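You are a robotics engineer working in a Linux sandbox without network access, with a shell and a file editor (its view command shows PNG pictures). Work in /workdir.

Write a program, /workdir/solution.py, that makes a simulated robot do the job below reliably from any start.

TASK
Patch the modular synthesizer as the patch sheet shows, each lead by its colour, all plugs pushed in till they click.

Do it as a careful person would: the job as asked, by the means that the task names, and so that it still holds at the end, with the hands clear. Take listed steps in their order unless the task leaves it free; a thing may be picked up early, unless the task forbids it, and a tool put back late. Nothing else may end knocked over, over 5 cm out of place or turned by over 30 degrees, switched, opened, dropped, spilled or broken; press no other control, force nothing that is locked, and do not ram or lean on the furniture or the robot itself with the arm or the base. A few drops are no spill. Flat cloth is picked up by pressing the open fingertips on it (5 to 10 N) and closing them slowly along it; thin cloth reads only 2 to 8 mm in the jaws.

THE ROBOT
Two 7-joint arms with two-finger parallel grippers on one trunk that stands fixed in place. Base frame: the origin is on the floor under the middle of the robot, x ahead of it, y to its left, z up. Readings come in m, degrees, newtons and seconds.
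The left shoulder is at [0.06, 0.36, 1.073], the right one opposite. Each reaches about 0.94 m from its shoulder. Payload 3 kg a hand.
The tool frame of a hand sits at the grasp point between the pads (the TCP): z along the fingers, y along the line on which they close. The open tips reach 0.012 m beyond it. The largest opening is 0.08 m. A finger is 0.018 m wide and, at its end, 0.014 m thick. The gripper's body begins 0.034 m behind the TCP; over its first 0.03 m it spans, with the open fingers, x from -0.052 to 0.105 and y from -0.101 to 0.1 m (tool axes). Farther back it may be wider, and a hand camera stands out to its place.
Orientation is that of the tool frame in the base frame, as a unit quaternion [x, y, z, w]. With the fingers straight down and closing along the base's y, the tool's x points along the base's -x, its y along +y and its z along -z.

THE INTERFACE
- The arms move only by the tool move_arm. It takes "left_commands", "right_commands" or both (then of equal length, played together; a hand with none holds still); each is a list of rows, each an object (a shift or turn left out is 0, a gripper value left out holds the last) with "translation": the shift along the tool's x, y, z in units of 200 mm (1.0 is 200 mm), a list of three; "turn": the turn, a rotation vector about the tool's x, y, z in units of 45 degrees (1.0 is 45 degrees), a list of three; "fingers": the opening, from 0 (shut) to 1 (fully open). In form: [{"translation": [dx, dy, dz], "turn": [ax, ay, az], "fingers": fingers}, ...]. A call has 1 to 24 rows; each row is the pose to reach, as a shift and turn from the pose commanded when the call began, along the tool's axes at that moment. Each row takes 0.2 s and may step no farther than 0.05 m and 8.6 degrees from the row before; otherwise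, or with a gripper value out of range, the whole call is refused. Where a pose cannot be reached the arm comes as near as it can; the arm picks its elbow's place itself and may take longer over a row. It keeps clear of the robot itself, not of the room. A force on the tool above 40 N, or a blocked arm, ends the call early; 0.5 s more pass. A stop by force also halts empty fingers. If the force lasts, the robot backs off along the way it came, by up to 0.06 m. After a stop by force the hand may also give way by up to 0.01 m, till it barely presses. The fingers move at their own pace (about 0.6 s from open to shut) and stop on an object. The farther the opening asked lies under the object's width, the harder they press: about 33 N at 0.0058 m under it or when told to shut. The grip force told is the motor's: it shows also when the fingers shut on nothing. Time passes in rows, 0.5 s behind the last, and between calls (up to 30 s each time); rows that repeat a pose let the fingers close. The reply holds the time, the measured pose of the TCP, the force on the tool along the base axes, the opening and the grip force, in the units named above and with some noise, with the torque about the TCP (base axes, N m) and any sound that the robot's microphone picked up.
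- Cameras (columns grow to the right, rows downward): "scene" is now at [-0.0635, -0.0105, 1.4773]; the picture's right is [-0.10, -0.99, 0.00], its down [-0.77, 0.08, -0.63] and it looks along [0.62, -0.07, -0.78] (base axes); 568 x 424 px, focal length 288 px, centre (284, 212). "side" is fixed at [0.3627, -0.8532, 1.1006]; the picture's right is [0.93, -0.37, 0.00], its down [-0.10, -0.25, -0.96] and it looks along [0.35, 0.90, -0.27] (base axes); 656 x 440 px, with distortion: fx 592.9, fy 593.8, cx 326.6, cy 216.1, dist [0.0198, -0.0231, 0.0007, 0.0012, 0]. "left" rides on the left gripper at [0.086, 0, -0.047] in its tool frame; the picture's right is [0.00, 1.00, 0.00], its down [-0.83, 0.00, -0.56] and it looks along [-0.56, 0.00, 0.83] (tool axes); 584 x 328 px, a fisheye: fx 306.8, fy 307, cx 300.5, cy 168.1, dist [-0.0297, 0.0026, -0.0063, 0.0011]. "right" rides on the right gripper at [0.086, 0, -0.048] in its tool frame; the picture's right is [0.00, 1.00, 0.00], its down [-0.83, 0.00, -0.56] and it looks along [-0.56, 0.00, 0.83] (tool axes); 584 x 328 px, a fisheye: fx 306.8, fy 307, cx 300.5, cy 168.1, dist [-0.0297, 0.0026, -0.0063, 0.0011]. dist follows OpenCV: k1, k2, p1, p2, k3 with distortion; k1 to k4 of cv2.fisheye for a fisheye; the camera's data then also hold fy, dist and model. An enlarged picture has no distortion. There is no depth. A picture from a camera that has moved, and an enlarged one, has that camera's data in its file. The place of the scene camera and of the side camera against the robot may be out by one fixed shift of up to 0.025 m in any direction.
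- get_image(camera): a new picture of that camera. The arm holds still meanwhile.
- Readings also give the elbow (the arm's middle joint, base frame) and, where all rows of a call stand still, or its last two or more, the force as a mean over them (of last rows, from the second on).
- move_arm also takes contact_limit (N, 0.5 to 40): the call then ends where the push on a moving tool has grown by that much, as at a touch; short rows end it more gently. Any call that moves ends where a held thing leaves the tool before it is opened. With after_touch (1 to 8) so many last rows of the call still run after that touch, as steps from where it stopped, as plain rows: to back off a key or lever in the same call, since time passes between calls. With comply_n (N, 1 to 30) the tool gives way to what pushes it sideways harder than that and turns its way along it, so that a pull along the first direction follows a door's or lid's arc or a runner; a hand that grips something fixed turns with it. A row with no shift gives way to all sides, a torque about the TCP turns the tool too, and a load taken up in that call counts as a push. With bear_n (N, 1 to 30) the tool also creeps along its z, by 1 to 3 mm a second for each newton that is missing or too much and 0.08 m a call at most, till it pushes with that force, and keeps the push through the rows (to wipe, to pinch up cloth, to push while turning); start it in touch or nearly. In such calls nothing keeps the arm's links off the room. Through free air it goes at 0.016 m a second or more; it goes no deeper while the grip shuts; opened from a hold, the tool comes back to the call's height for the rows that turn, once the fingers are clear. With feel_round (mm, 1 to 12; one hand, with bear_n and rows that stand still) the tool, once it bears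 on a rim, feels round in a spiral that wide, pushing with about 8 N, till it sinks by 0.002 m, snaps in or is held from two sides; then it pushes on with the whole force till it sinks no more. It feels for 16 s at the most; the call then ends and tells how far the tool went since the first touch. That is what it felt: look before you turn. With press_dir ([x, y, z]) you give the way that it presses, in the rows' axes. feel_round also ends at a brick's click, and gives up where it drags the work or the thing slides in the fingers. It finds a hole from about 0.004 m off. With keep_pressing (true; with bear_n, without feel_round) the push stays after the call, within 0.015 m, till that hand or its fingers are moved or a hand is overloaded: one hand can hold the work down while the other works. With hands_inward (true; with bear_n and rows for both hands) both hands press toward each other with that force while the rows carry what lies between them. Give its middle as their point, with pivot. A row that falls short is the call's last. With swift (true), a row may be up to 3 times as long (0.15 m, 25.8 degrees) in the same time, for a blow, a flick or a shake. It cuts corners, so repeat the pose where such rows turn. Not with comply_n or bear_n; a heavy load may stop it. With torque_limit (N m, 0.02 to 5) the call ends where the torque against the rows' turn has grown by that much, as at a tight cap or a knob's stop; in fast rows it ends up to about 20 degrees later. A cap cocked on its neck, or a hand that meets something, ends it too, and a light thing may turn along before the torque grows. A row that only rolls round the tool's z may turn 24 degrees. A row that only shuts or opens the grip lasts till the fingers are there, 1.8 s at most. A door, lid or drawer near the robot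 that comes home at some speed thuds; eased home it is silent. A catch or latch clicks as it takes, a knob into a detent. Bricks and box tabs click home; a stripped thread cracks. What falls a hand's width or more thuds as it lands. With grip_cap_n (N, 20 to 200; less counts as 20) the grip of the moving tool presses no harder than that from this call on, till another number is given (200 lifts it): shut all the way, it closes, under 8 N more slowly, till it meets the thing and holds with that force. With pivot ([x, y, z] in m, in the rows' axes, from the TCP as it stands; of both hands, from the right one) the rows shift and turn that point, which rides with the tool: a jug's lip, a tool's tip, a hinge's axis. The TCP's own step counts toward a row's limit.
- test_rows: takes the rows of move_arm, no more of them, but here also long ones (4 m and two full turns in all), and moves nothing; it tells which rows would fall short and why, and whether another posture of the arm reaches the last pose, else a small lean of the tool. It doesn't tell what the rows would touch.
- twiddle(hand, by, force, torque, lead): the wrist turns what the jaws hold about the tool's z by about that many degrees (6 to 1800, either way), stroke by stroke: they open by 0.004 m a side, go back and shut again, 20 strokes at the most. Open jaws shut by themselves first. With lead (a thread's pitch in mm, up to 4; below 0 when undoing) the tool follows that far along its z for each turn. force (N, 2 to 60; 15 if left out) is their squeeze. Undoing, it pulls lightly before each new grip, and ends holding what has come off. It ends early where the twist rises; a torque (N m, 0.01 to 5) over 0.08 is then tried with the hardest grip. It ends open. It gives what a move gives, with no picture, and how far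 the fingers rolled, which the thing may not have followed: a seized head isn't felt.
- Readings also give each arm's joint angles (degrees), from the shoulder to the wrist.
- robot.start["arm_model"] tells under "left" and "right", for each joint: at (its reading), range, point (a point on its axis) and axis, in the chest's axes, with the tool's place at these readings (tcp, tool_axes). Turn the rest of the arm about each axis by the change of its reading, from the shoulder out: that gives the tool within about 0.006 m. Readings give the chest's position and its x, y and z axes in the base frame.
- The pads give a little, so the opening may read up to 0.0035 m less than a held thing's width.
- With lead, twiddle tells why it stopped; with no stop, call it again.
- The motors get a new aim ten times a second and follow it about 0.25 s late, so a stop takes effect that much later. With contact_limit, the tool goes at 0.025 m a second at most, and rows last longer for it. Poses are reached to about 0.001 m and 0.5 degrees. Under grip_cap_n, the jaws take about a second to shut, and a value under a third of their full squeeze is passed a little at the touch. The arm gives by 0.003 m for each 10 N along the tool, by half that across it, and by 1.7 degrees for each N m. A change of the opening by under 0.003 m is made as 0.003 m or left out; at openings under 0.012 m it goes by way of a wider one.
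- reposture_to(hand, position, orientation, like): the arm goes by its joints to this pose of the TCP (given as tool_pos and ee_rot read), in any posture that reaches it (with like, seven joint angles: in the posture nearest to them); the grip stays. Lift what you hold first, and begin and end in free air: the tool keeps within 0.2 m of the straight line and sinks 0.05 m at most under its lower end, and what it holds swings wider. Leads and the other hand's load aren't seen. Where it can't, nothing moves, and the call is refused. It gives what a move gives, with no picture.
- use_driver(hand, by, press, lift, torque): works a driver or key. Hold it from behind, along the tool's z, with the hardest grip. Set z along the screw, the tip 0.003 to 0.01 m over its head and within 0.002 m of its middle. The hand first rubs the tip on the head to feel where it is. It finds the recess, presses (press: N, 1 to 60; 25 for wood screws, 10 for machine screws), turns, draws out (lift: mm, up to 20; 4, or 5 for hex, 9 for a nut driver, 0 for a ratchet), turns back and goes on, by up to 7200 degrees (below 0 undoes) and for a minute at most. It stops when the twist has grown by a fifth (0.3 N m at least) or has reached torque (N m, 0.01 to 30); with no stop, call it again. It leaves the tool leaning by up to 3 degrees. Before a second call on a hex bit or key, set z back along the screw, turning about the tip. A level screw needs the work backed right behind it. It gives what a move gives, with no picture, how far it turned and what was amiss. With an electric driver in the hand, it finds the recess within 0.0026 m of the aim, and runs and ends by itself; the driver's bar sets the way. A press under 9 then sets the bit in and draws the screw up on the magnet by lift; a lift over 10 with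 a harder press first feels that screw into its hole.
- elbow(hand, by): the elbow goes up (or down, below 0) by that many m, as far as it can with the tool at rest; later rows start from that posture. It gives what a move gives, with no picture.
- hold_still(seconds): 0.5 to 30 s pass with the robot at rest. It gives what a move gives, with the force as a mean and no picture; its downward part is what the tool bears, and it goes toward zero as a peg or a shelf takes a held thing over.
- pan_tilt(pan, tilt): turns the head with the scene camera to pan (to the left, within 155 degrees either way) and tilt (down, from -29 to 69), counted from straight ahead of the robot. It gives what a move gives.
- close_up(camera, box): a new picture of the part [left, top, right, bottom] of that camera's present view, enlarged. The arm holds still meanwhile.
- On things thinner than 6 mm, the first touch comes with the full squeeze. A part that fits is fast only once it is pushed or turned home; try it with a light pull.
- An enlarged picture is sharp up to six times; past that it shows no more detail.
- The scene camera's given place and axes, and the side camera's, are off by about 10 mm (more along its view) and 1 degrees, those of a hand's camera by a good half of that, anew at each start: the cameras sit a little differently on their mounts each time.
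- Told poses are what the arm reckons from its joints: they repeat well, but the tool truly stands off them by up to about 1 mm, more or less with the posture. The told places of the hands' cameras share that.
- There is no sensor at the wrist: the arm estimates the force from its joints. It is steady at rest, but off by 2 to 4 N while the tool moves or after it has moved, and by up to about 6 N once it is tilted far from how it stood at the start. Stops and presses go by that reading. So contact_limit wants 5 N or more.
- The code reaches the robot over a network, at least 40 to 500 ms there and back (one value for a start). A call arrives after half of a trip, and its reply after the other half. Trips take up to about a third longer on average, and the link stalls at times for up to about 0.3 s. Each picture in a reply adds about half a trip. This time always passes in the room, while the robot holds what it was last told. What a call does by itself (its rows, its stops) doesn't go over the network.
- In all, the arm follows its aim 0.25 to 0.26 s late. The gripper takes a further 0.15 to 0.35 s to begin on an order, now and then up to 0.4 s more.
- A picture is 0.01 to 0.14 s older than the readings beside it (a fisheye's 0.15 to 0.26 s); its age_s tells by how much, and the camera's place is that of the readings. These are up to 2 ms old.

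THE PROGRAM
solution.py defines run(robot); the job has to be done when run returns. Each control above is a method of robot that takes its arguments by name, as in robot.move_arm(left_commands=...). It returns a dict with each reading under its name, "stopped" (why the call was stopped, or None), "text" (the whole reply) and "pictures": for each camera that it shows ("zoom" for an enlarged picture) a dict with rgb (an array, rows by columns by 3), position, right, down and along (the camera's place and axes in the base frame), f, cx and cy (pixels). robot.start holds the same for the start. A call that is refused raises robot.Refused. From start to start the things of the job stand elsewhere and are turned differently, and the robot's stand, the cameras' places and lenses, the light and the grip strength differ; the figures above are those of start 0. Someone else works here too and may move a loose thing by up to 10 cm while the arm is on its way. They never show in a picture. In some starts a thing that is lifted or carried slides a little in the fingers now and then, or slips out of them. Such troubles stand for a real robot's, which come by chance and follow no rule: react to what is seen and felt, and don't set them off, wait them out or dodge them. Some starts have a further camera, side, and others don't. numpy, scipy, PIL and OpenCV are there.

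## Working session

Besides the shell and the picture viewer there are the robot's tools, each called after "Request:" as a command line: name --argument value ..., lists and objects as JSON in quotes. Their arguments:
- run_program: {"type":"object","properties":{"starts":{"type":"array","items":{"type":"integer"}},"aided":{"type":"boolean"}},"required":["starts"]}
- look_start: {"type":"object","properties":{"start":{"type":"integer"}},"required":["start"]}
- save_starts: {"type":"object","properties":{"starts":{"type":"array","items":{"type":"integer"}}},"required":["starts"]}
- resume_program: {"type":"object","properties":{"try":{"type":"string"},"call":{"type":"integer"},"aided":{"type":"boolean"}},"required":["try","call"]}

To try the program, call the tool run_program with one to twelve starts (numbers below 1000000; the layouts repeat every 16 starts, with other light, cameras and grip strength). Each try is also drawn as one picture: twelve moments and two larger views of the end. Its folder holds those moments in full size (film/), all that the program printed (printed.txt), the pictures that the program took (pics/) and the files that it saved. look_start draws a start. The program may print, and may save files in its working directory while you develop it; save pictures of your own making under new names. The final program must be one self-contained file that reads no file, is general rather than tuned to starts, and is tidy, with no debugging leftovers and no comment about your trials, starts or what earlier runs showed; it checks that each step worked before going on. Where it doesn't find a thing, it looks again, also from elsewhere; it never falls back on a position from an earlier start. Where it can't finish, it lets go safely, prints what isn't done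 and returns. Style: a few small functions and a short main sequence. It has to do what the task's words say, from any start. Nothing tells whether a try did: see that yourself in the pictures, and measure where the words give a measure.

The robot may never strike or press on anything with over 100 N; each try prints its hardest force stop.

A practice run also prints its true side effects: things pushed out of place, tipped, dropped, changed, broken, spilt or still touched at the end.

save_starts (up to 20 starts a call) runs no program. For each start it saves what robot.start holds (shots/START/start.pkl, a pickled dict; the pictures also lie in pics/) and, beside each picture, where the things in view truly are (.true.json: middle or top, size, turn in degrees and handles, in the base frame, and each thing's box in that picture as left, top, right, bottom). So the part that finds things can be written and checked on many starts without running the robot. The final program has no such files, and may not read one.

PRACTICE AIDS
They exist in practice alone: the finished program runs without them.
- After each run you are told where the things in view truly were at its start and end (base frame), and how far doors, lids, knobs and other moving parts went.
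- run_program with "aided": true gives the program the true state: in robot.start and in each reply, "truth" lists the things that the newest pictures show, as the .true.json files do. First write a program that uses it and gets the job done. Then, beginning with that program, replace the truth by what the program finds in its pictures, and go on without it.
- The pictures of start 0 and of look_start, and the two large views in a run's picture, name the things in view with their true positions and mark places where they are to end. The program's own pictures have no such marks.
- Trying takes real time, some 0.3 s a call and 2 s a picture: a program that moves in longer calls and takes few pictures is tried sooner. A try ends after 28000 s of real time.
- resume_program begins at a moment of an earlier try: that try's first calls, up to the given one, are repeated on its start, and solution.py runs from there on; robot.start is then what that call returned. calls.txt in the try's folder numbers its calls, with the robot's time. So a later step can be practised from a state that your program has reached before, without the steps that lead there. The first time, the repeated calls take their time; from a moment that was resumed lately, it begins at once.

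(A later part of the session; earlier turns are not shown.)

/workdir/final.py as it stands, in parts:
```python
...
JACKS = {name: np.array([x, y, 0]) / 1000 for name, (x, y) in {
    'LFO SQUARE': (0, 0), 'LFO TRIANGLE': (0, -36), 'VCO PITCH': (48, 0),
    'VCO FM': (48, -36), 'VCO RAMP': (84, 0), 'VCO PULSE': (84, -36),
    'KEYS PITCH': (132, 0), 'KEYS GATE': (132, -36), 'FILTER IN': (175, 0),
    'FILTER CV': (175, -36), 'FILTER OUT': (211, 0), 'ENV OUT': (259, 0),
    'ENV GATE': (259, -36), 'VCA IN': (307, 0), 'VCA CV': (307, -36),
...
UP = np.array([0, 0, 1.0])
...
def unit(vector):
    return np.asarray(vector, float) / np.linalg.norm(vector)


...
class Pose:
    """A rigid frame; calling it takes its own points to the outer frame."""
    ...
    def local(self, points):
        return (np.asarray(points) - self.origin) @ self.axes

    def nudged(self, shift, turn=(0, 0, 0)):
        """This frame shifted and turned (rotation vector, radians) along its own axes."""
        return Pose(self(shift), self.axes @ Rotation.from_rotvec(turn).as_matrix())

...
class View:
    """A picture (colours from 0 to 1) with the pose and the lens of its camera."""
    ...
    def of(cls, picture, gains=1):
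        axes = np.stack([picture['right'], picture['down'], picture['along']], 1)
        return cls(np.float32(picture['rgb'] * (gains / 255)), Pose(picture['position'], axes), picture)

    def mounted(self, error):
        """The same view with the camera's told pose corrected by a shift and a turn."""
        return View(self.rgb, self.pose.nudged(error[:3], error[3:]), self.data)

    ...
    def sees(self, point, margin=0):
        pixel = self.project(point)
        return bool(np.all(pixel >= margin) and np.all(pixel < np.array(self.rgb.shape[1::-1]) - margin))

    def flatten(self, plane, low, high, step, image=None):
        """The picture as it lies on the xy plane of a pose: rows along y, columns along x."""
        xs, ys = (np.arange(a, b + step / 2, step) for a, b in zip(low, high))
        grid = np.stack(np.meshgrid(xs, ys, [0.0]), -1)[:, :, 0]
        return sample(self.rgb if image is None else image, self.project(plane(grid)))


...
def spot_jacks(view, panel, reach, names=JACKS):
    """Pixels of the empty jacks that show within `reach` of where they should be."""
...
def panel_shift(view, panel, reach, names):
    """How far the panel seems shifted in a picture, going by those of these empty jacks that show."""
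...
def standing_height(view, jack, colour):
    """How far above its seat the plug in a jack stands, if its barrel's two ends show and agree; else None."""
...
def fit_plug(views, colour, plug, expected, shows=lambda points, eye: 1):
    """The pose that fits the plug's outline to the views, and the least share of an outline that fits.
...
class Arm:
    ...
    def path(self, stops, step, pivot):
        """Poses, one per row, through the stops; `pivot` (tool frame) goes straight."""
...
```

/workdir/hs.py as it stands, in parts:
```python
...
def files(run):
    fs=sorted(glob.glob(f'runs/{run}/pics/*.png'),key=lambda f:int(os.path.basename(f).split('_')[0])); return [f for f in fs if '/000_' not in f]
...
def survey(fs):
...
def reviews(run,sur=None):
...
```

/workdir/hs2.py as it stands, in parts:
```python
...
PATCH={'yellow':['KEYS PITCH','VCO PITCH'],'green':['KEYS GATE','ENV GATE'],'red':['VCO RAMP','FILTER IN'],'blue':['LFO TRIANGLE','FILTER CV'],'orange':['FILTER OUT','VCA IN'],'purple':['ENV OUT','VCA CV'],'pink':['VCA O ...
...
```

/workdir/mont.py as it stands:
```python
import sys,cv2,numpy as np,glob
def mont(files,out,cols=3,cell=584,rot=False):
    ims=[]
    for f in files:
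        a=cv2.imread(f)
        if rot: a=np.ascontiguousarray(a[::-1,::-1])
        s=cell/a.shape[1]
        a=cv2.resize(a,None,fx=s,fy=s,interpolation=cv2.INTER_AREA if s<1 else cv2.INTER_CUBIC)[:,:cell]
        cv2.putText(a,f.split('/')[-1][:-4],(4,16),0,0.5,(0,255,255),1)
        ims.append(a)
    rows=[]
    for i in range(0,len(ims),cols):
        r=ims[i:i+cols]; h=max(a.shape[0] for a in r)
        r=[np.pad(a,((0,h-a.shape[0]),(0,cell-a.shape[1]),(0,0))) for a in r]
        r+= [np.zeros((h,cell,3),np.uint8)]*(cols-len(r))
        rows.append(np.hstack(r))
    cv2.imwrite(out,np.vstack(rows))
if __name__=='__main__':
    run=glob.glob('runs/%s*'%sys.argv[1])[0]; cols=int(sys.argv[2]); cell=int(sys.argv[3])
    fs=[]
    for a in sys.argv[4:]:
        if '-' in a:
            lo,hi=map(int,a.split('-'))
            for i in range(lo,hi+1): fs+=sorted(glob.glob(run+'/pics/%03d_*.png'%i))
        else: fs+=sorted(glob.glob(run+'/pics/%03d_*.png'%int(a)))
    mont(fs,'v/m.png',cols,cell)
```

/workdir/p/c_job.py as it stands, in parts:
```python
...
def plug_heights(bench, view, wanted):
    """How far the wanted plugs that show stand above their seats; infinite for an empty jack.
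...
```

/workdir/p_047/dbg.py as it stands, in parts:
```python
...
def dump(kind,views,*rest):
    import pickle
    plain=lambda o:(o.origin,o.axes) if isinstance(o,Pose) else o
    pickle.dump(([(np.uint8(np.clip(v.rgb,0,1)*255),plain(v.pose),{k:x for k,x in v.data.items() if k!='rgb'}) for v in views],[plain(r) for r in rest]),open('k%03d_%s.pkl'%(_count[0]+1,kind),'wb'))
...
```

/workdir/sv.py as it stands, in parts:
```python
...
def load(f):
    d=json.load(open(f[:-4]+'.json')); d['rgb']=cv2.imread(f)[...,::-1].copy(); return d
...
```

```bash
cd /workdir && python3 - <<'E'
import glob,os,json,types,numpy as np,sv,hs
S=sv.S
run='047_start6002'; fs=hs.files(run); sur=hs.survey(fs); gains,m,panel,patch,counts,errors=sur
print(panel.origin,panel.heading,counts,np.percentile(np.abs(errors),[50,85,100]))
n=lambda f:int(os.path.basename(f).split('_')[0])
print([os.path.basename(f)[:-4] for f in fs if 'zoom' not in f])
col={k:c for c in patch for k in patch[c]}
bench=types.SimpleNamespace(panel=panel,patch=patch,plugged=dict.fromkeys(col,0),free_jacks=list(S.JACKS))
for f,v in hs.reviews(run,sur):
    if abs(v.data['f']-1050)>60: continue
    new=S.plug_heights(bench,v,list(col))
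    print(n(f),{k:round(h*1000,1) for k,h in new.items() if h<1})
E
python3 hs.py 047_start6002 'FILTER OUT' 30 >/dev/null; cp v/m.png v/a.png; python3 hs.py 047_start6002 'KEYS GATE' 30 >/dev/null;  python3 -c "
import cv2,numpy as np
a,b=cv2.imread('v/a.png'),cv2.imread('v/m.png'); w=max(a.shape[1],b.shape[1]); cv2.imwrite('v/m.png',np.vstack([np.pad(x,((0,0),(0,w-x.shape[1]),(0,0))) for x in (a,b)]))"
```

```text
[0.7906 0.3236 0.794 ] -92.30381336524245 [5, 9, 6, 11, 6, 8, 9] [0.0793 0.2093 0.6735]
['002_right', '003_right', '005_left', '006_left', '010_left', '025_right', '040_left', '095_left', '153_right', '214_left', '267_left', '315_left', '368_right', '420_right', '475_right', '523_left', '579_right', '746_left', '850_left', '897_left', '1050_right', '1051_right', '1053_left', '1054_left', '1081_left', '1130_left', '1320_right', '1321_right', '1323_left', '1324_left', '1351_left', '1403_left']
145 {'VCO RAMP': np.float64(-0.4)}
147 {'FILTER IN': np.float64(0.0)}
261 {'FILTER IN': np.float64(-0.6), 'FILTER OUT': np.float64(-0.2)}
263 {'VCA IN': np.float64(-0.8)}
360 {'VCO PITCH': np.float64(-0.2), 'VCO RAMP': np.float64(-0.2)}
362 {'KEYS PITCH': np.float64(0.0), 'FILTER IN': np.float64(-0.2)}
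471 {'VCA IN': np.float64(-0.6), 'VCA OUT': np.float64(-0.2), 'MAIN IN': np.float64(-0.2)}
574 {'ENV OUT': np.float64(-0.6), 'VCA CV': np.float64(-0.6)}
791 {'KEYS GATE': np.float64(-0.2), 'FILTER OUT': np.float64(-0.6)}
793 {'ENV GATE': np.float64(2.4), 'VCA CV': np.float64(-0.8)}
795 {'FILTER IN': np.float64(-1.0), 'ENV GATE': np.float64(1.2), 'FILTER OUT': np.float64(-1.4), 'VCA IN': np.float64(-1.2), 'VCA CV': np.float64(-1.0)}
797 {'ENV GATE': np.float64(4.0), 'VCA IN': np.float64(-0.4), 'ENV OUT': np.float64(-0.2), 'VCA CV': np.float64(-0.2), 'MAIN IN': np.float64(-0.0)}
799 {'ENV GATE': np.float64(2.2), 'FILTER OUT': np.float64(-1.2), 'ENV OUT': np.float64(-1.0), 'VCA CV': np.float64(-1.0)}
801 {'ENV GATE': np.float64(3.2), 'VCA IN': np.float64(-1.0), 'VCA CV': np.float64(-0.6)}
836 {'KEYS GATE': np.float64(-0.4), 'FILTER OUT': np.float64(-0.6)}
838 {'VCA CV': np.float64(-0.8)}
840 {'FILTER IN': np.float64(-1.0), 'FILTER OUT': np.float64(-1.2), 'VCA IN': np.float64(-1.0), 'VCA CV': np.float64(-0.8)}
842 {'ENV GATE': np.float64(2.8), 'VCA IN': np.float64(-0.8), 'ENV OUT': np.float64(-0.6), 'VCA CV': np.float64(-0.6)}
844 {'ENV GATE': np.float64(1.2), 'FILTER OUT': np.float64(-1.2), 'ENV OUT': np.float64(-1.0), 'VCA CV': np.float64(-0.8)}
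846 {'VCA IN': np.float64(-1.0), 'VCA CV': np.float64(-0.6)}
1067 {'LFO TRIANGLE': np.float64(-0.8), 'VCO PITCH': np.float64(-0.4)}
1069 {'FILTER IN': np.float64(-0.4), 'FILTER OUT': np.float64(-0.6)}
1124 {'LFO TRIANGLE': np.float64(-0.6)}
1126 {'FILTER CV': np.float64(-0.8), 'KEYS PITCH': np.float64(-0.8), 'FILTER OUT': np.float64(-0.8)}
1182 {'FILTER CV': np.float64(-1.0), 'KEYS GATE': np.float64(0.0)}
1184 {'ENV GATE': np.float64(2.8), 'VCA CV': np.float64(-1.0)}
1186 {'FILTER IN': np.float64(-1.2), 'ENV GATE': np.float64(2.0), 'FILTER OUT': np.float64(-1.8), 'VCA IN': np.float64(-1.4), 'VCA CV': np.float64(-1.2)}
1188 {'ENV GATE': np.float64(3.8), 'VCA IN': np.float64(-0.4), 'ENV OUT': np.float64(-0.4), 'VCA CV': np.float64(-0.4), 'MAIN IN': np.float64(0.0)}
1190 {'ENV GATE': np.float64(2.4), 'FILTER OUT': np.float64(-1.4), 'VCA CV': np.float64(-1.0)}
1192 {'VCA IN': np.float64(-1.2), 'VCA CV': np.float64(-1.0)}
1336 {'FILTER CV': np.float64(0.0), 'KEYS GATE': np.float64(0.6), 'FILTER OUT': np.float64(-0.6)}
1338 {'ENV OUT': np.float64(-0.6), 'VCA CV': np.float64(-0.2)}
1395 {'FILTER CV': np.float64(-0.6), 'KEYS GATE': np.float64(0.6)}
1397 {'VCA CV': np.float64(-1.0)}
1399 {'FILTER IN': np.float64(-0.8), 'ENV GATE': np.float64(0.0), 'VCA IN': np.float64(-0.6), 'ENV OUT': np.float64(-0.8), 'VCA CV': np.float64(-0.2)}
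1448 {'ENV GATE': np.float64(-0.2), 'FILTER OUT': np.float64(2.2)}
1450 {'VCA OUT': np.float64(-1.2)}
1452 {'ENV GATE': np.float64(-0.8)}
1454 {'VCA IN': np.float64(-0.6), 'ENV OUT': np.float64(-1.0), 'VCA OUT': np.float64(-1.6), 'MAIN IN': np.float64(0.2)}
1457 {'FILTER CV': np.float64(-0.4), 'FILTER IN': np.float64(-0.2), 'ENV GATE': np.float64(-0.2), 'ENV OUT': np.float64(-0.4)}
1459 {'FILTER IN': np.float64(-0.8), 'ENV GATE': np.float64(-0.8), 'FILTER OUT': np.float64(1.0), 'ENV OUT': np.float64(-1.2)}
1461 {'FILTER CV': np.float64(-1.2), 'ENV GATE': np.float64(0.0), 'ENV OUT': np.float64(-1.2)}
1463 {'LFO TRIANGLE': np.float64(-0.6), 'VCO PITCH': np.float64(0.2)}
1465 {'VCO RAMP': np.float64(-0.2), 'KEYS GATE': np.float64(0.8)}
1467 {'FILTER CV': np.float64(-0.8), 'KEYS GATE': np.float64(0.4)}
1469 {'FILTER CV': np.float64(-1.2)}
1471 {'ENV GATE': np.float64(0.4)}
1473 {'ENV GATE': np.float64(-0.4)}
1475 {'VCA OUT': np.float64(-0.8), 'MAIN IN': np.float64(-0.4)}
1477 {'VCA OUT': np.float64(-0.6), 'MAIN IN': np.float64(-0.4)}
1479 {'FILTER CV': np.float64(-0.8), 'KEYS PITCH': np.float64(-1.0), 'FILTER IN': np.float64(-0.4), 'KEYS GATE': np.float64(0.2), 'FILTER OUT': np.float64(1.6)}
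1481 {'ENV GATE': np.float64(-1.0)}
1483 {'VCA IN': np.float64(-1.2)}
1485 {'VCA IN': np.float64(-0.8), 'ENV OUT': np.float64(-0.8), 'VCA OUT': np.float64(-0.8)}
1487 {'FILTER CV': np.float64(-0.4), 'FILTER IN': np.float64(-0.6), 'ENV GATE': np.float64(-0.2), 'ENV OUT': np.float64(-0.6)}
1489 {'VCA IN': np.float64(-1.6)}
1491 {'FILTER IN': np.float64(-0.8), 'ENV GATE': np.float64(-0.4), 'FILTER OUT': np.float64(1.4), 'ENV OUT': np.float64(-0.8)}
1493 {'VCA IN': np.float64(-0.8), 'VCA OUT': np.float64(-0.8)}
1495 {'FILTER CV': np.float64(-1.2), 'ENV GATE': np.float64(-0.2), 'ENV OUT': np.float64(-1.2)}
1497 {'VCA OUT': np.float64(-0.4), 'MAIN IN': np.float64(0.2)}
```

View /workdir/v/m.png

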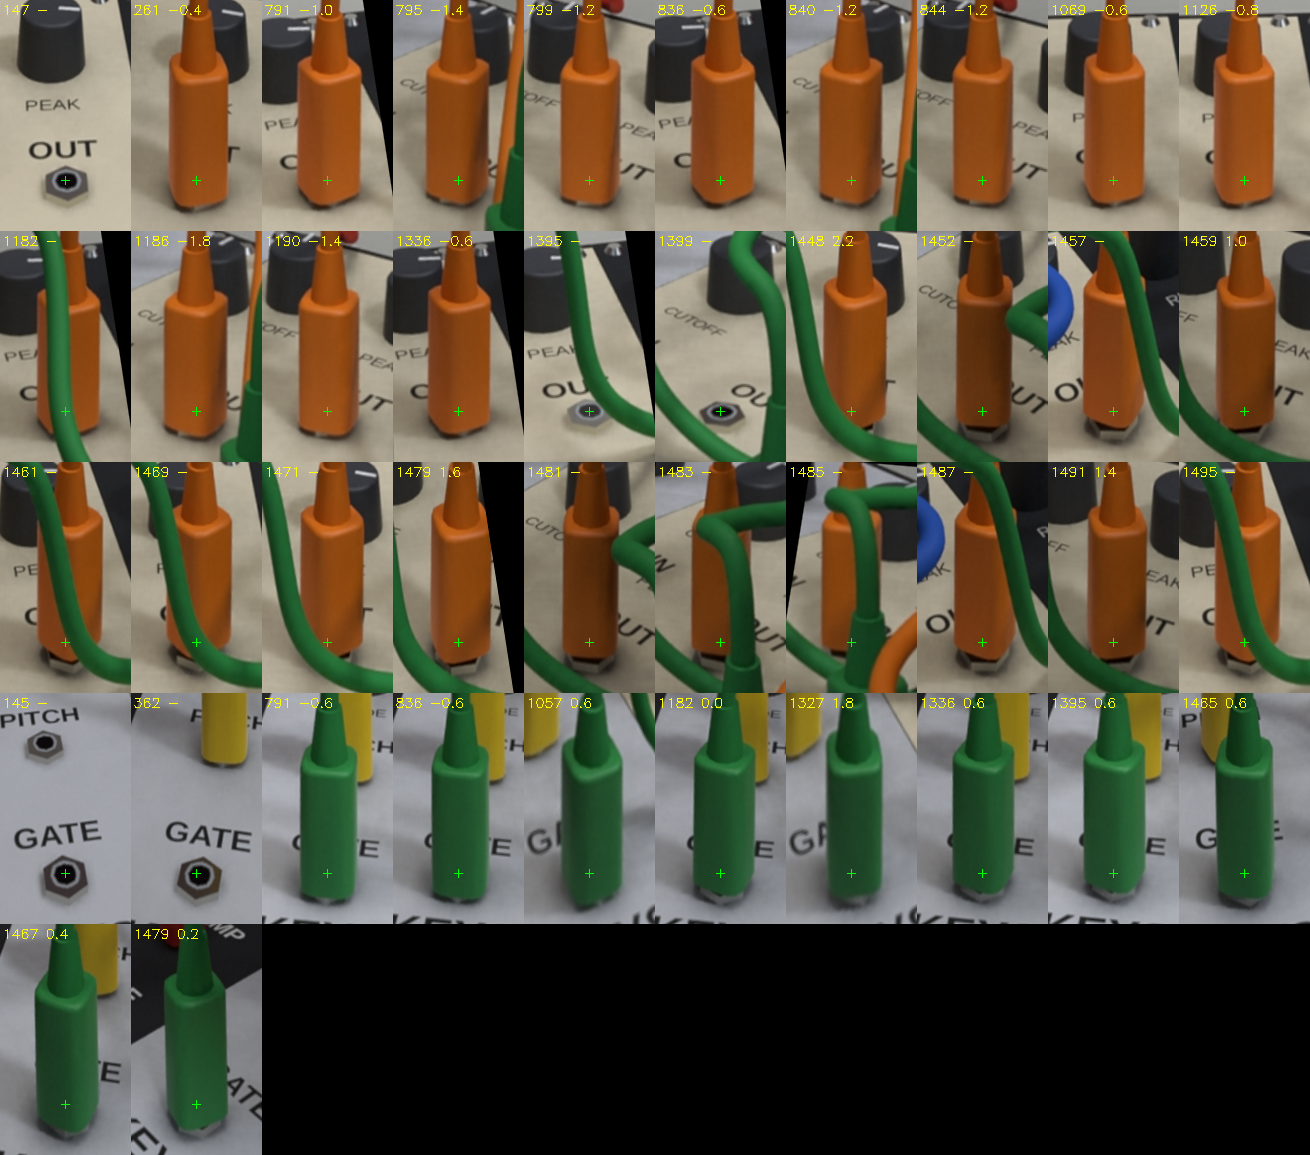

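```bash
cd /workdir && python3 - <<'E'
import glob,os,json,types,numpy as np,sv,hs,cv2
S=sv.S
run='047_start6002'; fs=hs.files(run); gains,m,panel,patch,counts,errors=hs.survey(fs)
n=lambda f:int(os.path.basename(f).split('_')[0])
from mont import mont
sel=[f for f in fs if 765<=n(f)<=790 or 803<=n(f)<=835 or 1150<=n(f)<=1181 or 1420<=n(f)<=1447]
for f in sel:
    d=json.load(open(f[:-4]+'.json')); print(n(f),panel.local(d['position']).round(4),(panel.axes.T@d['along']).round(2),round(d['f']))
mont(sel,'v/m.png',7,220,True)
E
```

```text
771 [ 0.2417 -0.1491  0.2093] [ 0.68  0.   -0.73] 1582
772 [ 0.4567 -0.2493  0.0693] [-0.83 -0.    0.56] 1348
779 [ 0.1315 -0.1312  0.086 ] [ 0.    0.85 -0.53] 698
780 [ 0.1315 -0.1312  0.086 ] [ 0.    0.85 -0.53] 1596
788 [ 0.1319 -0.1301  0.0288] [ 0.    0.85 -0.53] 1590
806 [ 0.2596 -0.133   0.0653] [-0.    0.86 -0.51] 1582
808 [ 0.2588 -0.1332  0.0813] [-0.    0.86 -0.51] 702
809 [ 0.2589 -0.1332  0.0813] [-0.    0.86 -0.51] 1584
813 [ 0.2587 -0.1329  0.0534] [-0.    0.86 -0.51] 1582
819 [ 0.259  -0.1334  0.0295] [-0.    0.86 -0.51] 1584
825 [ 0.2591 -0.1339  0.031 ] [-0.    0.86 -0.51] 1584
833 [ 0.2589 -0.1341  0.0275] [-0.    0.86 -0.51] 1584
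1155 [ 0.2379 -0.1494  0.2084] [ 0.71  0.   -0.7 ] 1581
1156 [ 0.4572 -0.2495  0.0689] [-0.83 -0.    0.56] 1364
1163 [ 0.1328 -0.1311  0.0851] [-0.    0.85 -0.53] 700
1164 [ 0.1328 -0.1311  0.0851] [-0.    0.85 -0.53] 1590
1170 [ 0.1324 -0.1291  0.0342] [-0.    0.85 -0.53] 1584
1177 [ 0.1326 -0.1295  0.0278] [-0.    0.85 -0.53] 1584
1427 [ 0.2946 -0.1495  0.2088] [ 0.64 -0.   -0.77] 1590
1428 [ 0.5047 -0.249   0.069 ] [-0.83 -0.    0.56] 1335
1435 [ 0.2118 -0.0954  0.0837] [-0.    0.85 -0.53] 700
1436 [ 0.2118 -0.0954  0.0838] [-0.    0.85 -0.53] 1590
1443 [ 0.2108 -0.0951  0.0291] [-0.    0.85 -0.53] 1584
```

View /workdir/v/m.png

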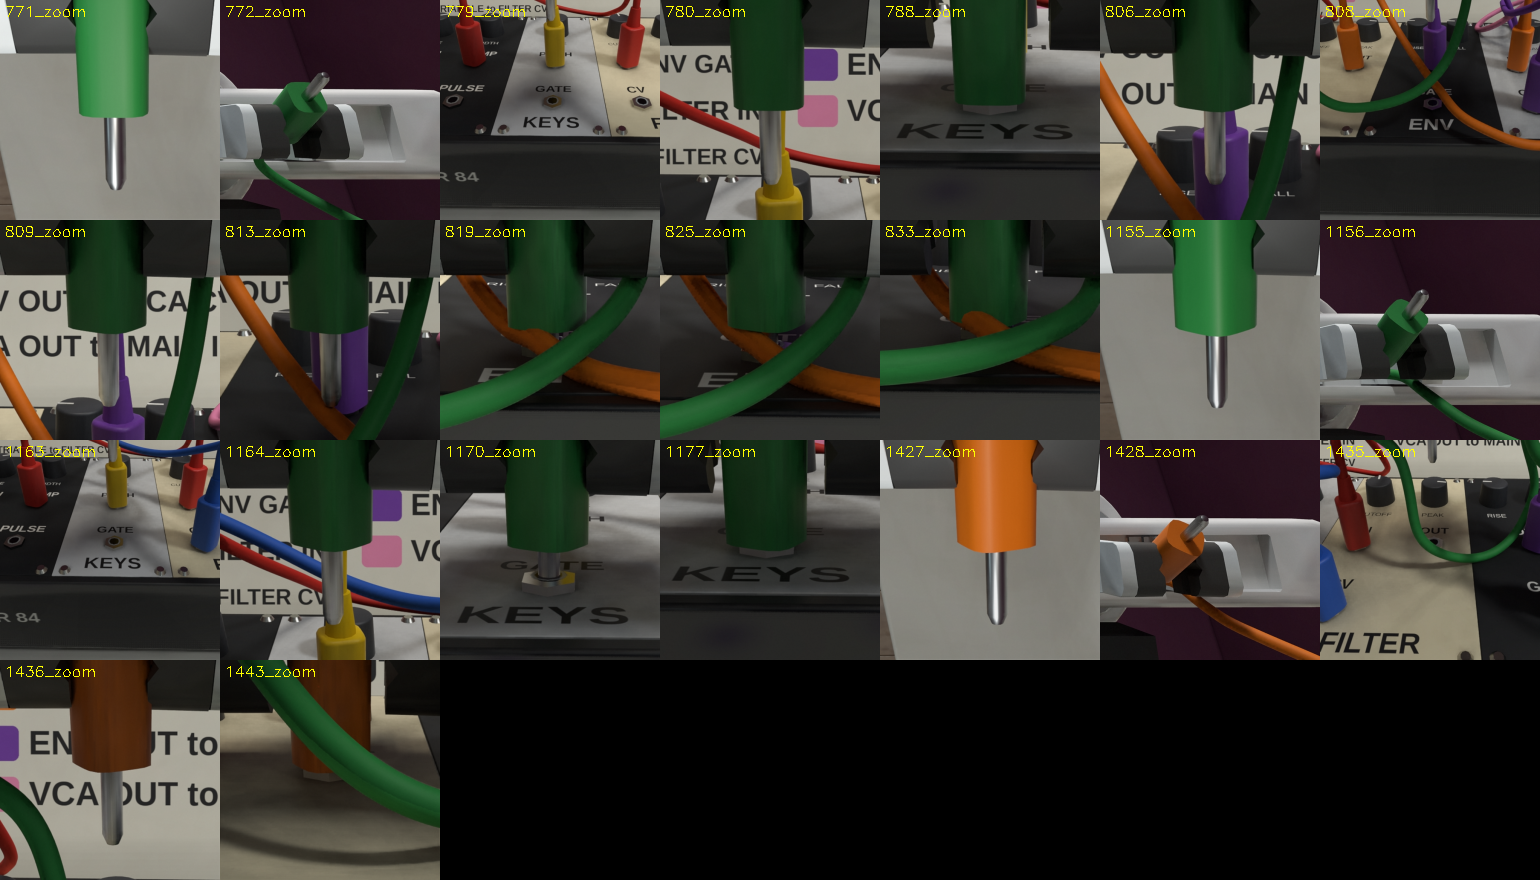

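```bash
cd /workdir && python3 - <<'E'
import glob,os,json,types,numpy as np,sv,hs,cv2
S=sv.S
run='047_start6002'; fs=hs.files(run); gains,m,panel,patch,counts,errors=hs.survey(fs)
n=lambda f:int(os.path.basename(f).split('_')[0])
ims=[]
for k,name in ((258,'FILTER OUT'),(1443,'FILTER OUT'),(788,'KEYS GATE'),(1177,'KEYS GATE')):
    f=[f for f in fs if n(f)<=k][-1]; d=sv.load(f); h=0
    v=S.View.of(d,gains[h]).mounted(m[h]); j=panel(S.JACKS[name])
    toward=S.unit((v.pose.origin-j)*[1,1,0]); pl=S.Pose(j,np.c_[np.cross(S.UP,toward),S.UP,toward])
    c=np.ascontiguousarray(np.uint8(np.clip(v.flatten(pl,[-0.014,-0.006],[0.014,0.02],0.00007)[::-1]*1.8,0,1)*255)[...,::-1])
    cv2.drawMarker(c,(200,int(0.02/0.00007)),(0,255,0),0,12); cv2.putText(c,str(n(f)),(2,14),0,0.5,(0,255,255),1); ims.append(c)
cv2.imwrite('v/m.png',np.hstack(ims))
E
grep -n "" runs/047_start6002/calls.txt | awk -F'[: ]' '$2>=1365 && $2<=1385' | cut -d: -f2 | tr '\n' ';'; wc -l runs/047_start6002/calls.txt; ls runs/047_start6002/pics | grep png | sort -n | awk -F_ '$1>=1400' | tr '\n' ' ' | cut -c1-400; grep get_image runs/047_start6002/calls.txt | tail -2
```

```text
1365 2332.4 s move_arm;1366 2333.6 s move_arm;1367 2334.7 s move_arm;1368 2336.5 s move_arm;1369 2337.6 s move_arm;1370 2338.8 s move_arm;1371 2339.0 s close_up;1372 2341.6 s move_arm;1373 2345.1 s move_arm;1374 2350.0 s move_arm;1375 2351.5 s move_arm;1376 2351.6 s close_up;1377 2353.4 s move_arm;1378 2353.5 s close_up;1379 2355.7 s move_arm;1380 2355.9 s close_up;1381 2357.7 s move_arm;1382 2357.9 s close_up;1383 2361.1 s move_arm;1384 2361.3 s close_up;1385 2364.1 s move_arm;1428 runs/047_start6002/calls.txt
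1403_left.png 1406_zoom.png 1408_zoom.png 1417_zoom.png 1418_zoom.png 1427_zoom.png 1428_zoom.png 1435_zoom.png 1436_zoom.png 1443_zoom.png 1448_zoom.png 1450_zoom.png 1452_zoom.png 1454_zoom.png 1457_zoom.png 1459_zoom.png 1461_zoom.png 1463_zoom.png 1465_zoom.png 1467_zoom.png 1469_zoom.png 1471_zoom.png 1473_zoom.png 1475_zoom.png 1477_zoom.png 1479_zoom.png 1481_zoom.png 1483_zoom.png 1485_zoo
1280 2179.6 s get_image
1331 2268.8 s get_image
```

View /workdir/v/m.png

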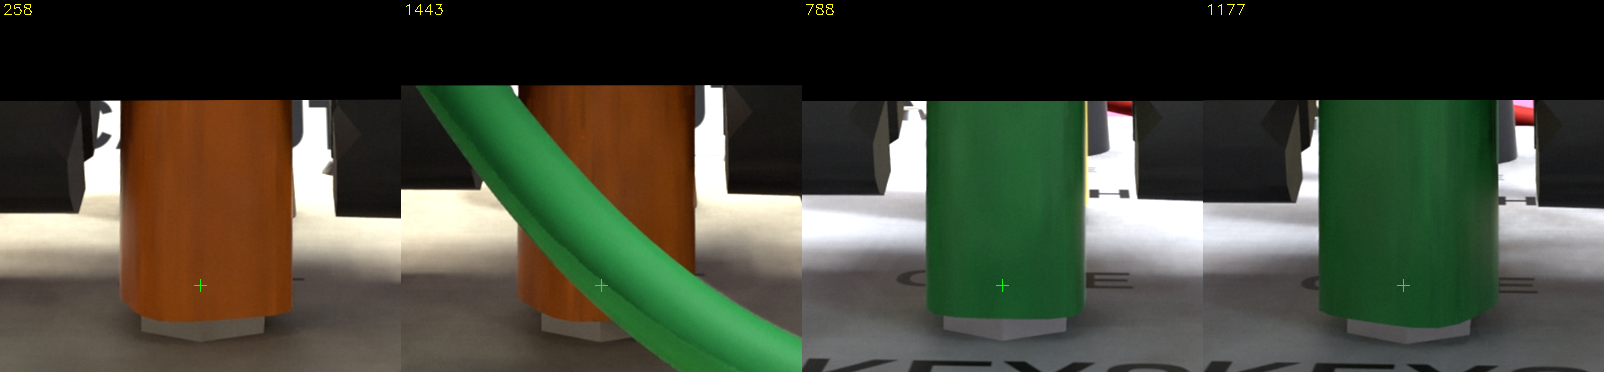

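```bash
cd /workdir && sed -n '/^def outline/,/^# ---/p' p/a_wplug.py p/a_vis.py | head -100; cp cal.pkl cal_old.pkl; OMP_NUM_THREADS=1 OPENBLAS_NUM_THREADS=1 timeout 500 python3 cal3.py '047_*' | awk '{printf "%s %s; ",$1,$5}'; python3 -c "
import pickle; a=pickle.load(open('cal_old.pkl','rb')); a.update(pickle.load(open('cal.pkl','rb'))); pickle.dump(a,open('cal.pkl','wb')); print(len(a))"
```

```text
def outline(view, plug, spacing):
    """Points of the plug on its outline, their outward directions in the picture, and their parts."""
    hulls, found = [], []
    for corners in PLUG_PARTS:
        pixels = view.project(plug(corners))
        order = cv2.convexHull(np.float32(pixels), returnPoints=False)[:, 0]
        sides = np.roll(pixels[order], -1, 0) - pixels[order]
        lengths = np.linalg.norm(sides, axis=1) + 1e-9
        hulls.append((corners[order], pixels[order], sides[:, ::-1] * [1, -1] / lengths[:, None], lengths))
    for part, (corners, _, normals, lengths) in enumerate(hulls):
        place = np.interp(np.arange(0, lengths.sum(), spacing), np.r_[0, np.cumsum(lengths)], range(len(lengths) + 1))
        side, share = place.astype(int), place[:, None] % 1
        points = corners[side] * (1 - share) + np.roll(corners, -1, 0)[side] * share
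        pixels = view.project(plug(points))
        outside = np.all([((pixels[:, None] - rim) * outward).sum(2).max(1) > 1.5
                          for other, (_, rim, outward, _) in enumerate(hulls) if other != part], 0)
        found.append((points[outside], normals[side][outside], np.full(outside.sum(), part)))
    return [np.concatenate(items) for items in zip(*found)]


def find_edges(view, tints, pixels, normals, coloured, reach):
    """How far along each normal the plug's edge lies, and how clearly it shows (0 to 1).

    `tints` is 1 on the plug's colour and -1 on other leads, whose edges do not count.
    """
    steps, gap = np.arange(-reach - 3, reach + 3.1, 0.25), 12
    lines = pixels[:, None] + normals[:, None] * steps[:, None]
    rgb, inside = cv2.GaussianBlur(sample(view.rgb, lines), (13, 1), 3), sample(tints, lines)
    contrast = np.linalg.norm(np.gradient(rgb, axis=1), axis=2)[:, gap:-gap] * 4
    before, after = inside[:, :-2 * gap], inside[:, 2 * gap:]
    fitting = np.where(coloured[:, None], before - after > 0.35, before < 0.5) & (np.minimum(before, after) > -0.3)
    evidence = contrast * fitting * (1 - 0.6 * (steps[gap:-gap] / reach) ** 2)
    in_view = np.all((pixels > 4) & (pixels < np.array(view.rgb.shape[1::-1]) - 5), 1)
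    return steps[gap + evidence.argmax(1)], np.clip(evidence.max(1) / 0.03, 0, 1) * in_view


def fit_plug(views, colour, plug, expected, shows=lambda points, eye: 1):
    """The pose that fits the plug's outline to the views, and the least share of an outline that fits.

    `expected(pose)` gives the errors of what is known beforehand, in standard deviations, and
    `shows(points, eye)` tells which points are not hidden. A second view may be a little out.
    """
    others, out = set(COLOURS) - {colour}, np.zeros(2)
    tints = [tint(view.rgb, colour) - cv2.dilate(tint(view.rgb, *others), np.ones((3, 3))) for view in views]
    for reach in (0.005, 0.003, 0.002, 0.0013, 0.0008, 0.0005):
        measured = []
        for index, (view, image) in enumerate(zip(views, tints)):
            scale = view.data['f'] / view.pose.local(plug.origin)[2]
            points, normals, parts = outline(view, plug, 0.0004 * scale)
            pixels = view.project(plug(points)) + index * out * scale
            offsets, clear = find_edges(view, image, pixels, normals, parts < 2, max(2, reach * scale))
            matters = np.array([1, 0.6, 0.7 * (reach < 0.002)])[parts] * np.where(points[:, 0] > PIN - 0.001, 2, 1)
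            measured.append((view, points, normals, (pixels * normals).sum(1) + offsets, scale, clear,
                             matters * shows(plug(points), view.pose.origin)))

        def gaps(pose, shift):
            return [((view.project(pose(points)) * normals).sum(1) - edge) / scale + index * normals @ shift
                    for index, (view, points, normals, edge, scale, _, _) in enumerate(measured)]

        def errors(x):
            pose, slack = plug.nudged(x[:3], x[3:6]), reach / 3
            soft = [np.arcsinh(gap / slack) / (1 + (gap / slack) ** 2) ** 0.125 * clear * matters * 12 * reach ** 0.45
                    for gap, (*_, clear, matters) in zip(gaps(pose, x[6:]), measured)]
            return np.concatenate([*soft, expected(pose), x[6:] / max(0.0005, reach)])

        scales = np.repeat([0.001, 0.05, 0.001], [3, 3, 2])
        x = least_squares(errors, np.r_[np.zeros(6), out], x_scale=scales, max_nfev=8).x
        plug, out = plug.nudged(x[:3], x[3:6]), x[6:]
    plug.out = out
    return plug, min(np.average(np.exp(-(gap / 0.0003) ** 2) * (clear > 0.3), weights=matters + 1e-6)
                     for gap, (*_, clear, matters) in zip(gaps(plug, out), measured))


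def white_balance(view):
    """Gains that make the bench, the largest bright and nearly colourless thing, grey."""
    _, saturation, value = cv2.split(cv2.cvtColor(view.rgb, cv2.COLOR_RGB2HSV))
    bench = np.median(view.rgb[(saturation < 0.2) & (value > 0.3)], 0)
    return bench.mean() / bench


def tint(rgb, *colours):
    """For each pixel, from 0 to 1, how surely it has one of these leads' colours."""
    hue, saturation, value = cv2.split(cv2.cvtColor(rgb, cv2.COLOR_RGB2HSV))
    margins = [np.min([(tolerance - np.abs((hue - middle + 180) % 360 - 180)) / 4,
                       (saturation / full - 0.5) / 0.3, (value - darkest) / 0.06], 0)
               for middle, tolerance, full, darkest in map(COLOURS.get, colours)]
    return np.clip(np.max(margins, 0) + 0.5, 0, 1).astype(np.float32)


def spot_jacks(view, panel, reach, names=JACKS):
    """Pixels of the empty jacks that show within `reach` of where they should be."""
    step, half = 0.00015, 0.003
    radius = np.hypot(*np.meshgrid(*[np.arange(-half, half + step / 2, step)] * 2))
    template = np.interp(radius, [0.0019, 0.0026, 0.0028, 0.0034], [0, 1, 1, 0.45])
    found = {}
    for name in names:
        if view.sees(panel(JACKS[name]), 20):
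            low = JACKS[name][:2] - reach - half
            score, place = best_match(grey(view.flatten(panel, low, low + 2 * (reach + half), step)), template)
            if score > 0.7:
047_start6002 0.21; 047_start147 0.27; 047_start6000 0.19; 047_start152 0.47; 047_start6005 0.32; 047_start6006 0.10; 047_start6008 0.23; 047_start6009 0.16; 047_start6011 0.19; 047_start6013 0.29; 047_start6014 0.17; 047_start6015 0.37; 48
```

```bash
cd /workdir && cat > hs4.py <<'E'
import sys,glob,os,pickle,types,time,numpy as np,sv,hs
from multiprocessing import Pool
from hs2 import PATCH,col
S=sv.S; UP=S.UP
CAL=pickle.load(open('cal.pkl','rb'))
def fitted(view,jack,colour,height):
    toward=S.unit((view.pose.origin-jack)*[1,1,0]); side=np.cross(UP,toward)
    guess=S.Pose(jack+height*UP,np.c_[-UP,side,toward])
    def expected(plug):
        return np.r_[guess.local(plug.origin)/[0.004,0.002,0.0001],plug.axes[:2,0]/0.005]
    def shows(points,eye): return guess.local(points)[:,0]<0.0005
    fits=[S.fit_plug([view],colour,guess.nudged([0,0,0],[roll,0,0]),expected,shows) for roll in (-0.4,0.4)]
    plug,q=max(fits,key=lambda f:f[1]); return plug.origin[2]-jack[2],q
def one(run):
    store,m,p,gains=CAL[run]; panel=S.Pose(*p); out=[]
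    V=[(f,v) for f,v in hs.reviews(run,(gains,m,panel,PATCH,0,0)) if abs(v.data['f']-1050)<60]
    for f,v in (V if run.endswith(('6002',)) or run=='042_start147' else V[-14:]):
        sh=S.panel_shift(v,panel,0.006,S.JACKS); pan=panel.nudged(sh); empty=S.spot_jacks(v,pan,0.002)
        for n in col:
            j=pan(S.JACKS[n])
            if v.sees(j,40) and n not in empty:
                h=S.standing_height(v,j,col[n]); t=time.time()
                try: fit=fitted(v,j,col[n],h or 0)
                except Exception as e: fit=(np.nan,0)
                out.append((run,int(os.path.basename(f)[:-9]),n,h,*fit,sh.any(),time.time()-t))
    return out
if __name__=='__main__':
    runs=[r for r in CAL if r.startswith('047') or r in('042_start147','042_start143')]
    with Pool(2) as P: R=sum(P.map(one,runs,1),[])
    pickle.dump(R,open('hs4.pkl','wb'))
E
OMP_NUM_THREADS=1 OPENBLAS_NUM_THREADS=1 timeout 575 python3 hs4.py; cat > hs5.py <<'E'
import pickle,numpy as np,collections
R=pickle.load(open('hs4.pkl','rb')); print(len(R),'s per fit',np.mean([r[-1] for r in R]).round(2))
odd=lambda r:(r[0]=='047_start6002' and (r[2] in('ENV GATE','KEYS GATE') or r[2]=='FILTER OUT' and r[1]>1400)) or (r[0]=='042_start147' and r[2]=='FILTER OUT')
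print('quality',np.percentile([r[5] for r in R],[5,10,25,50,75,90]).round(2))
for tag,val in (('simple',lambda r:r[3]),('fit q>.5',lambda r:r[4] if r[5]>.5 else None),('fit q>.65',lambda r:r[4] if r[5]>.65 else None),('fit q>.8',lambda r:r[4] if r[5]>.8 else None),('fit both',lambda r:r[4] if r[5]>.5 and r[3] is not None else None)):
    views=collections.defaultdict(list)
    for r in R:
        if val(r) is not None: views[r[:2]].append(r)
    raw={True:[],False:[]}; rel=[]; sp=[]
    for k,rs in views.items():
        for r in rs:
            o=[val(q) for q in rs if q is not r and not odd(q)]
            if odd(r): sp.append((r[0][-4:],r[1],r[2][:8],round(val(r)*1000,1),round((val(r)-np.median(o))*1000,1) if o else None)); continue
            raw[bool(r[6])].append(val(r))
            if o: rel.append(val(r)-np.median(o))
    P=lambda a:(len(a),(np.percentile(a,[0,1,10,50,90,99,100])*1000).round(1).tolist())
    print(tag,'\n  registered',*P(raw[True]),'\n  unregistered',*P(raw[False]),'\n  vs others',*P(rel))
    if tag in('fit q>.65',): print([(a,b,c,float(d),e and float(e)) for a,b,c,d,e in sp])
E
python3 hs5.py
```

```text
951 s per fit 0.25
quality [0.41 0.45 0.54 0.74 0.85 0.88]
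simple 
  registered 227 [-1.6, -1.2, -0.7, -0.4, 0.2, 0.8, 1.4] 
  unregistered 361 [-2.0, -1.5, -1.2, -0.4, 0.4, 1.2, 4.0] 
  vs others 549 [-4.2, -1.3, -0.6, 0.0, 0.6, 1.2, 4.2]
fit q>.5 
  registered 271 [-2.1, -1.7, -1.0, -0.8, -0.4, -0.1, 0.0] 
  unregistered 430 [-2.6, -2.1, -1.5, -0.9, -0.3, 0.5, 1.1] 
  vs others 671 [-1.4, -1.0, -0.4, 0.0, 0.4, 1.0, 1.2]
fit q>.65 
  registered 223 [-2.1, -1.7, -1.0, -0.8, -0.4, -0.1, 0.0] 
  unregistered 343 [-2.5, -2.1, -1.5, -0.9, -0.4, 0.4, 1.1] 
  vs others 518 [-1.2, -1.1, -0.4, -0.0, 0.4, 1.1, 1.2]
[('t147', 255, 'FILTER O', 0.7, 1.5), ('t147', 259, 'FILTER O', 0.5, 1.4), ('t147', 261, 'FILTER O', 0.8, 1.5), ('t147', 264, 'FILTER O', 0.7, 1.4), ('t147', 266, 'FILTER O', 0.8, None), ('t147', 656, 'FILTER O', 0.5, 1.3), ('t147', 757, 'FILTER O', -0.3, 1.1), ('t147', 765, 'FILTER O', -0.0, 1.2), ('t147', 780, 'FILTER O', -0.2, 1.2), ('6002', 791, 'KEYS GAT', -1.1, -0.3), ('6002', 797, 'ENV GATE', 2.6, 3.3), ('6002', 836, 'KEYS GAT', -1.2, -0.5), ('6002', 842, 'ENV GATE', 0.5, 1.6), ('6002', 1182, 'KEYS GAT', -0.0, 1.2), ('6002', 1188, 'ENV GATE', 2.5, 3.5), ('6002', 1336, 'KEYS GAT', -0.8, 0.1), ('6002', 1395, 'KEYS GAT', 0.4, 1.1), ('6002', 1399, 'ENV GATE', -0.4, 0.3), ('6002', 1448, 'ENV GATE', -1.5, None), ('6002', 1448, 'FILTER O', 0.5, None), ('6002', 1452, 'ENV GATE', -1.5, None), ('6002', 1452, 'FILTER O', 0.8, None), ('6002', 1457, 'ENV GATE', -0.5, 0.8), ('6002', 1459, 'ENV GATE', -1.8, -0.2), ('6002', 1459, 'FILTER O', 0.5, 2.1), ('6002', 1461, 'ENV GATE', -0.7, 0.5), ('6002', 1461, 'FILTER O', 1.1, 2.3), ('6002', 1465, 'KEYS GAT', -0.2, 0.6), ('6002', 1467, 'KEYS GAT', -0.4, 0.5), ('6002', 1471, 'ENV GATE', -0.9, None), ('6002', 1471, 'FILTER O', 1.2, None), ('6002', 1473, 'ENV GATE', -1.4, None), ('6002', 1479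, 'KEYS GAT', -0.4, 1.0), ('6002', 1479, 'FILTER O', 0.8, 2.2), ('6002', 1481, 'ENV GATE', -1.4, None), ('6002', 1481, 'FILTER O', 0.7, None), ('6002', 1487, 'ENV GATE', -0.5, 0.5), ('6002', 1491, 'ENV GATE', -1.5, -0.4), ('6002', 1491, 'FILTER O', 0.6, 1.8), ('6002', 1495, 'ENV GATE', -0.8, 0.5), ('6002', 1495, 'FILTER O', 1.0, 2.3)]
fit q>.8 
  registered 148 [-1.3, -1.2, -0.9, -0.8, -0.4, -0.2, 0.0] 
  unregistered 153 [-2.5, -2.2, -1.5, -1.0, -0.4, 0.2, 1.1] 
  vs others 213 [-0.8, -0.8, -0.3, 0.0, 0.3, 0.8, 0.8]
fit both 
  registered 225 [-2.1, -1.7, -1.1, -0.8, -0.5, -0.1, 0.0] 
  unregistered 347 [-2.6, -2.1, -1.5, -0.9, -0.4, 0.1, 1.0] 
  vs others 523 [-1.2, -1.0, -0.5, -0.0, 0.4, 1.1, 1.2]
```

```bash
cd /workdir && python3 - <<'E'
import pickle
for r in pickle.load(open('hs4.pkl','rb')):
    if r[0]=='047_start6002' and r[2]=='ENV GATE' and r[1]<1300: print(r[1],r[3] and round(r[3]*1000,1),round(r[4]*1000,1),round(r[5],2),end=' | ')
E
echo; cat > hs6.py <<'E'
import glob,re,pickle,numpy as np,sv,cv2
S=sv.S; UP=S.UP
def fitted(view,jack,colour,height):
    toward=S.unit((view.pose.origin-jack)*[1,1,0]); side=np.cross(UP,toward)
    guess=S.Pose(jack+height*UP,np.c_[-UP,side,toward])
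    def expected(plug):
        return np.r_[guess.local(plug.origin)/[0.004,0.002,0.0001],plug.axes[:2,0]/0.005]
    def shows(points,eye): return guess.local(points)[:,0]<0.0005
    fits=[S.fit_plug([view],colour,guess.nudged([0,0,0],[roll,0,0]),expected,shows) for roll in (-0.4,0.4)]
    plug,q=max(fits,key=lambda f:f[1]); return round((plug.origin[2]-jack[2])*1000,1),round(q,2)
crops=[]
for f in sorted(glob.glob('runs/0[1-4]*/log.txt')):
    for l in open(f):
        if not l.startswith('inspect '): continue
        for name,v in re.findall(r"'([A-Z ]+)': (?:np.float64\()?(-?[\d.]+)",l):
            if float(v)>=2.0:
                k=glob.glob(f[:-7]+'k%03d_inspect.pkl'%int(l.split()[1]))
                if not k: continue
                views,rest=pickle.load(open(k[0],'rb')); rgb,pose,data=views[0]
                view=S.View(np.float32(rgb/255),S.Pose(*pose),data); panel=S.Pose(*rest[0]); col=rest[1][name]; j=panel(S.JACKS[name])
                res=[fitted(view,j,col,h) for h in (0,0.006)]
                print(len(crops),f[5:-8],name,v,*[(float(a),float(b)) for a,b in res])
                toward=S.unit((view.pose.origin-j)*[1,1,0]); pl=S.Pose(j,np.c_[np.cross(UP,toward),UP,toward])
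                c=np.ascontiguousarray(np.uint8(np.clip(view.flatten(pl,[-0.012,-0.008],[0.012,0.04],0.0003)[::-1]*1.3,0,1)*255)[...,::-1])
                cv2.drawMarker(c,(40,133),(0,255,0),0,6); cv2.putText(c,str(len(crops)),(2,12),0,0.4,(0,255,255),1); crops.append(c)
crops+=[crops[0]*0]*(-len(crops)%16)
cv2.imwrite('v/m.png',np.vstack([np.hstack(crops[i:i+16]) for i in range(0,len(crops),16)]))
E
python3 hs6.py | head -50
```

```text
793 2.4 1.5 0.56 | 795 1.2 1.7 0.55 | 797 4.0 2.6 0.85 | 799 2.2 1.6 0.48 | 801 3.2 2.3 0.58 | 838 None -0.3 0.57 | 840 None -0.1 0.52 | 842 2.8 0.5 0.86 | 844 1.2 0.1 0.48 | 846 None 0.4 0.56 | 1184 2.8 1.2 0.53 | 1186 2.0 1.7 0.63 | 1188 3.8 2.5 0.87 | 1190 2.4 2.0 0.42 | 1192 None 1.9 0.44 | 
0 017_start1 VCA OUT 7.6 (7.3, 0.87) (7.3, 0.87)
1 017_start1 VCA OUT 7.2 (7.1, 0.78) (7.1, 0.78)
2 017_start1 VCA OUT 7.6 (7.4, 0.84) (7.4, 0.84)
3 017_start2 VCA OUT 8.0 (7.6, 0.87) (7.6, 0.86)
4 017_start2 VCA OUT 8.0 (7.8, 0.74) (7.8, 0.74)
5 017_start2 VCA OUT 7.2 (7.0, 0.83) (7.0, 0.83)
6 019_start18 FILTER IN 5.2 (-0.7, 0.52) (-0.6, 0.53)
7 019_start18 VCA IN 4.8 (-0.2, 0.36) (-0.5, 0.33)
8 019_start18 MAIN IN 5.6 (-0.5, 0.62) (-0.5, 0.67)
9 019_start18 KEYS PITCH 6.0 (-0.7, 0.57) (-0.5, 0.6)
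10 019_start18 VCA IN 5.6 (0.3, 0.23) (4.1, 0.15)
11 019_start18 ENV OUT 5.6 (0.3, 0.36) (4.0, 0.35)
12 019_start18 FILTER OUT 8.8 (-1.1, 0.43) (-1.1, 0.42)
13 019_start18 MAIN IN 2.4 (-0.4, 0.75) (-0.1, 0.7)
14 019_start18 VCA CV 10.8 (-0.9, 0.49) (-0.9, 0.49)
15 019_start18 VCO PITCH 2.0 (2.0, 0.55) (1.8, 0.54)
16 019_start18 FILTER IN 4.8 (-1.3, 0.46) (3.3, 0.34)
17 019_start18 VCA IN 4.4 (-1.2, 0.37) (-1.1, 0.33)
18 019_start18 VCA IN 3.2 (0.2, 0.26) (5.8, 0.21)
19 019_start18 ENV GATE 10.0 (0.2, 0.64) (0.0, 0.78)
20 019_start18 FILTER IN 11.2 (-1.8, 0.73) (-1.8, 0.77)
21 019_start18 VCA OUT 6.4 (-0.1, 0.48) (-0.2, 0.47)
22 019_start20 KEYS PITCH 3.2 (-1.0, 0.46) (-1.0, 0.46)
23 019_start20 KEYS PITCH 4.4 (-0.9, 0.46) (-0.7, 0.46)
24 019_start20 VCA IN 2.4 (-1.4, 0.42) (-0.9, 0.4)
25 019_start20 ENV OUT 3.6 (-1.2, 0.49) (-1.1, 0.5)
26 019_start20 VCA IN 4.0 (-1.2, 0.52) (-1.1, 0.5)
27 019_start20 KEYS PITCH 3.6 (-1.0, 0.56) (-0.9, 0.5)
28 019_start20 KEYS PITCH 3.2 (-0.3, 0.44) (-0.5, 0.46)
29 019_start20 KEYS PITCH 4.8 (-0.4, 0.47) (-0.9, 0.46)
30 019_start20 VCA IN 2.4 (-1.3, 0.42) (-0.9, 0.4)
31 019_start20 ENV OUT 4.8 (-0.9, 0.5) (-1.2, 0.5)
32 019_start20 VCA IN 4.8 (-1.4, 0.5) (-1.3, 0.5)
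33 019_start20 KEYS PITCH 10.0 (-1.3, 0.6) (-1.2, 0.53)
34 019_start22 KEYS PITCH 8.4 (0.0, 0.42) (-0.3, 0.43)
35 019_start22 VCA IN 2.0 (-1.0, 0.46) (5.8, 0.31)
36 019_start22 ENV OUT 8.8 (-1.3, 0.29) (-0.9, 0.24)
37 019_start22 VCA IN 7.2 (-1.0, 0.51) (-1.0, 0.51)
38 019_start22 KEYS PITCH 3.2 (-1.3, 0.28) (6.4, 0.2)
39 019_start22 KEYS PITCH 2.8 (3.1, 0.28) (2.0, 0.34)
40 019_start22 KEYS PITCH 8.8 (0.1, 0.45) (-0.1, 0.46)
41 019_start22 VCA IN 2.4 (-0.5, 0.47) (5.1, 0.39)
42 019_start22 VCA IN 10.4 (-1.1, 0.5) (6.1, 0.31)
43 019_start22 KEYS PITCH 4.0 (-0.9, 0.29) (-0.7, 0.29)
44 019_start23 KEYS PITCH 2.0 (-1.3, 0.66) (-1.3, 0.71)
45 019_start23 VCO RAMP 5.2 (-1.3, 0.69) (-1.3, 0.72)
46 019_start23 FILTER IN 4.4 (-1.1, 0.38) (4.0, 0.35)
47 019_start23 VCA IN 3.6 (-1.1, 0.41) (5.7, 0.28)
48 019_start23 ENV OUT 5.2 (-0.5, 0.52) (-0.6, 0.52)
49 019_start23 VCA IN 5.2 (-1.3, 0.48) (-1.6, 0.48)
```

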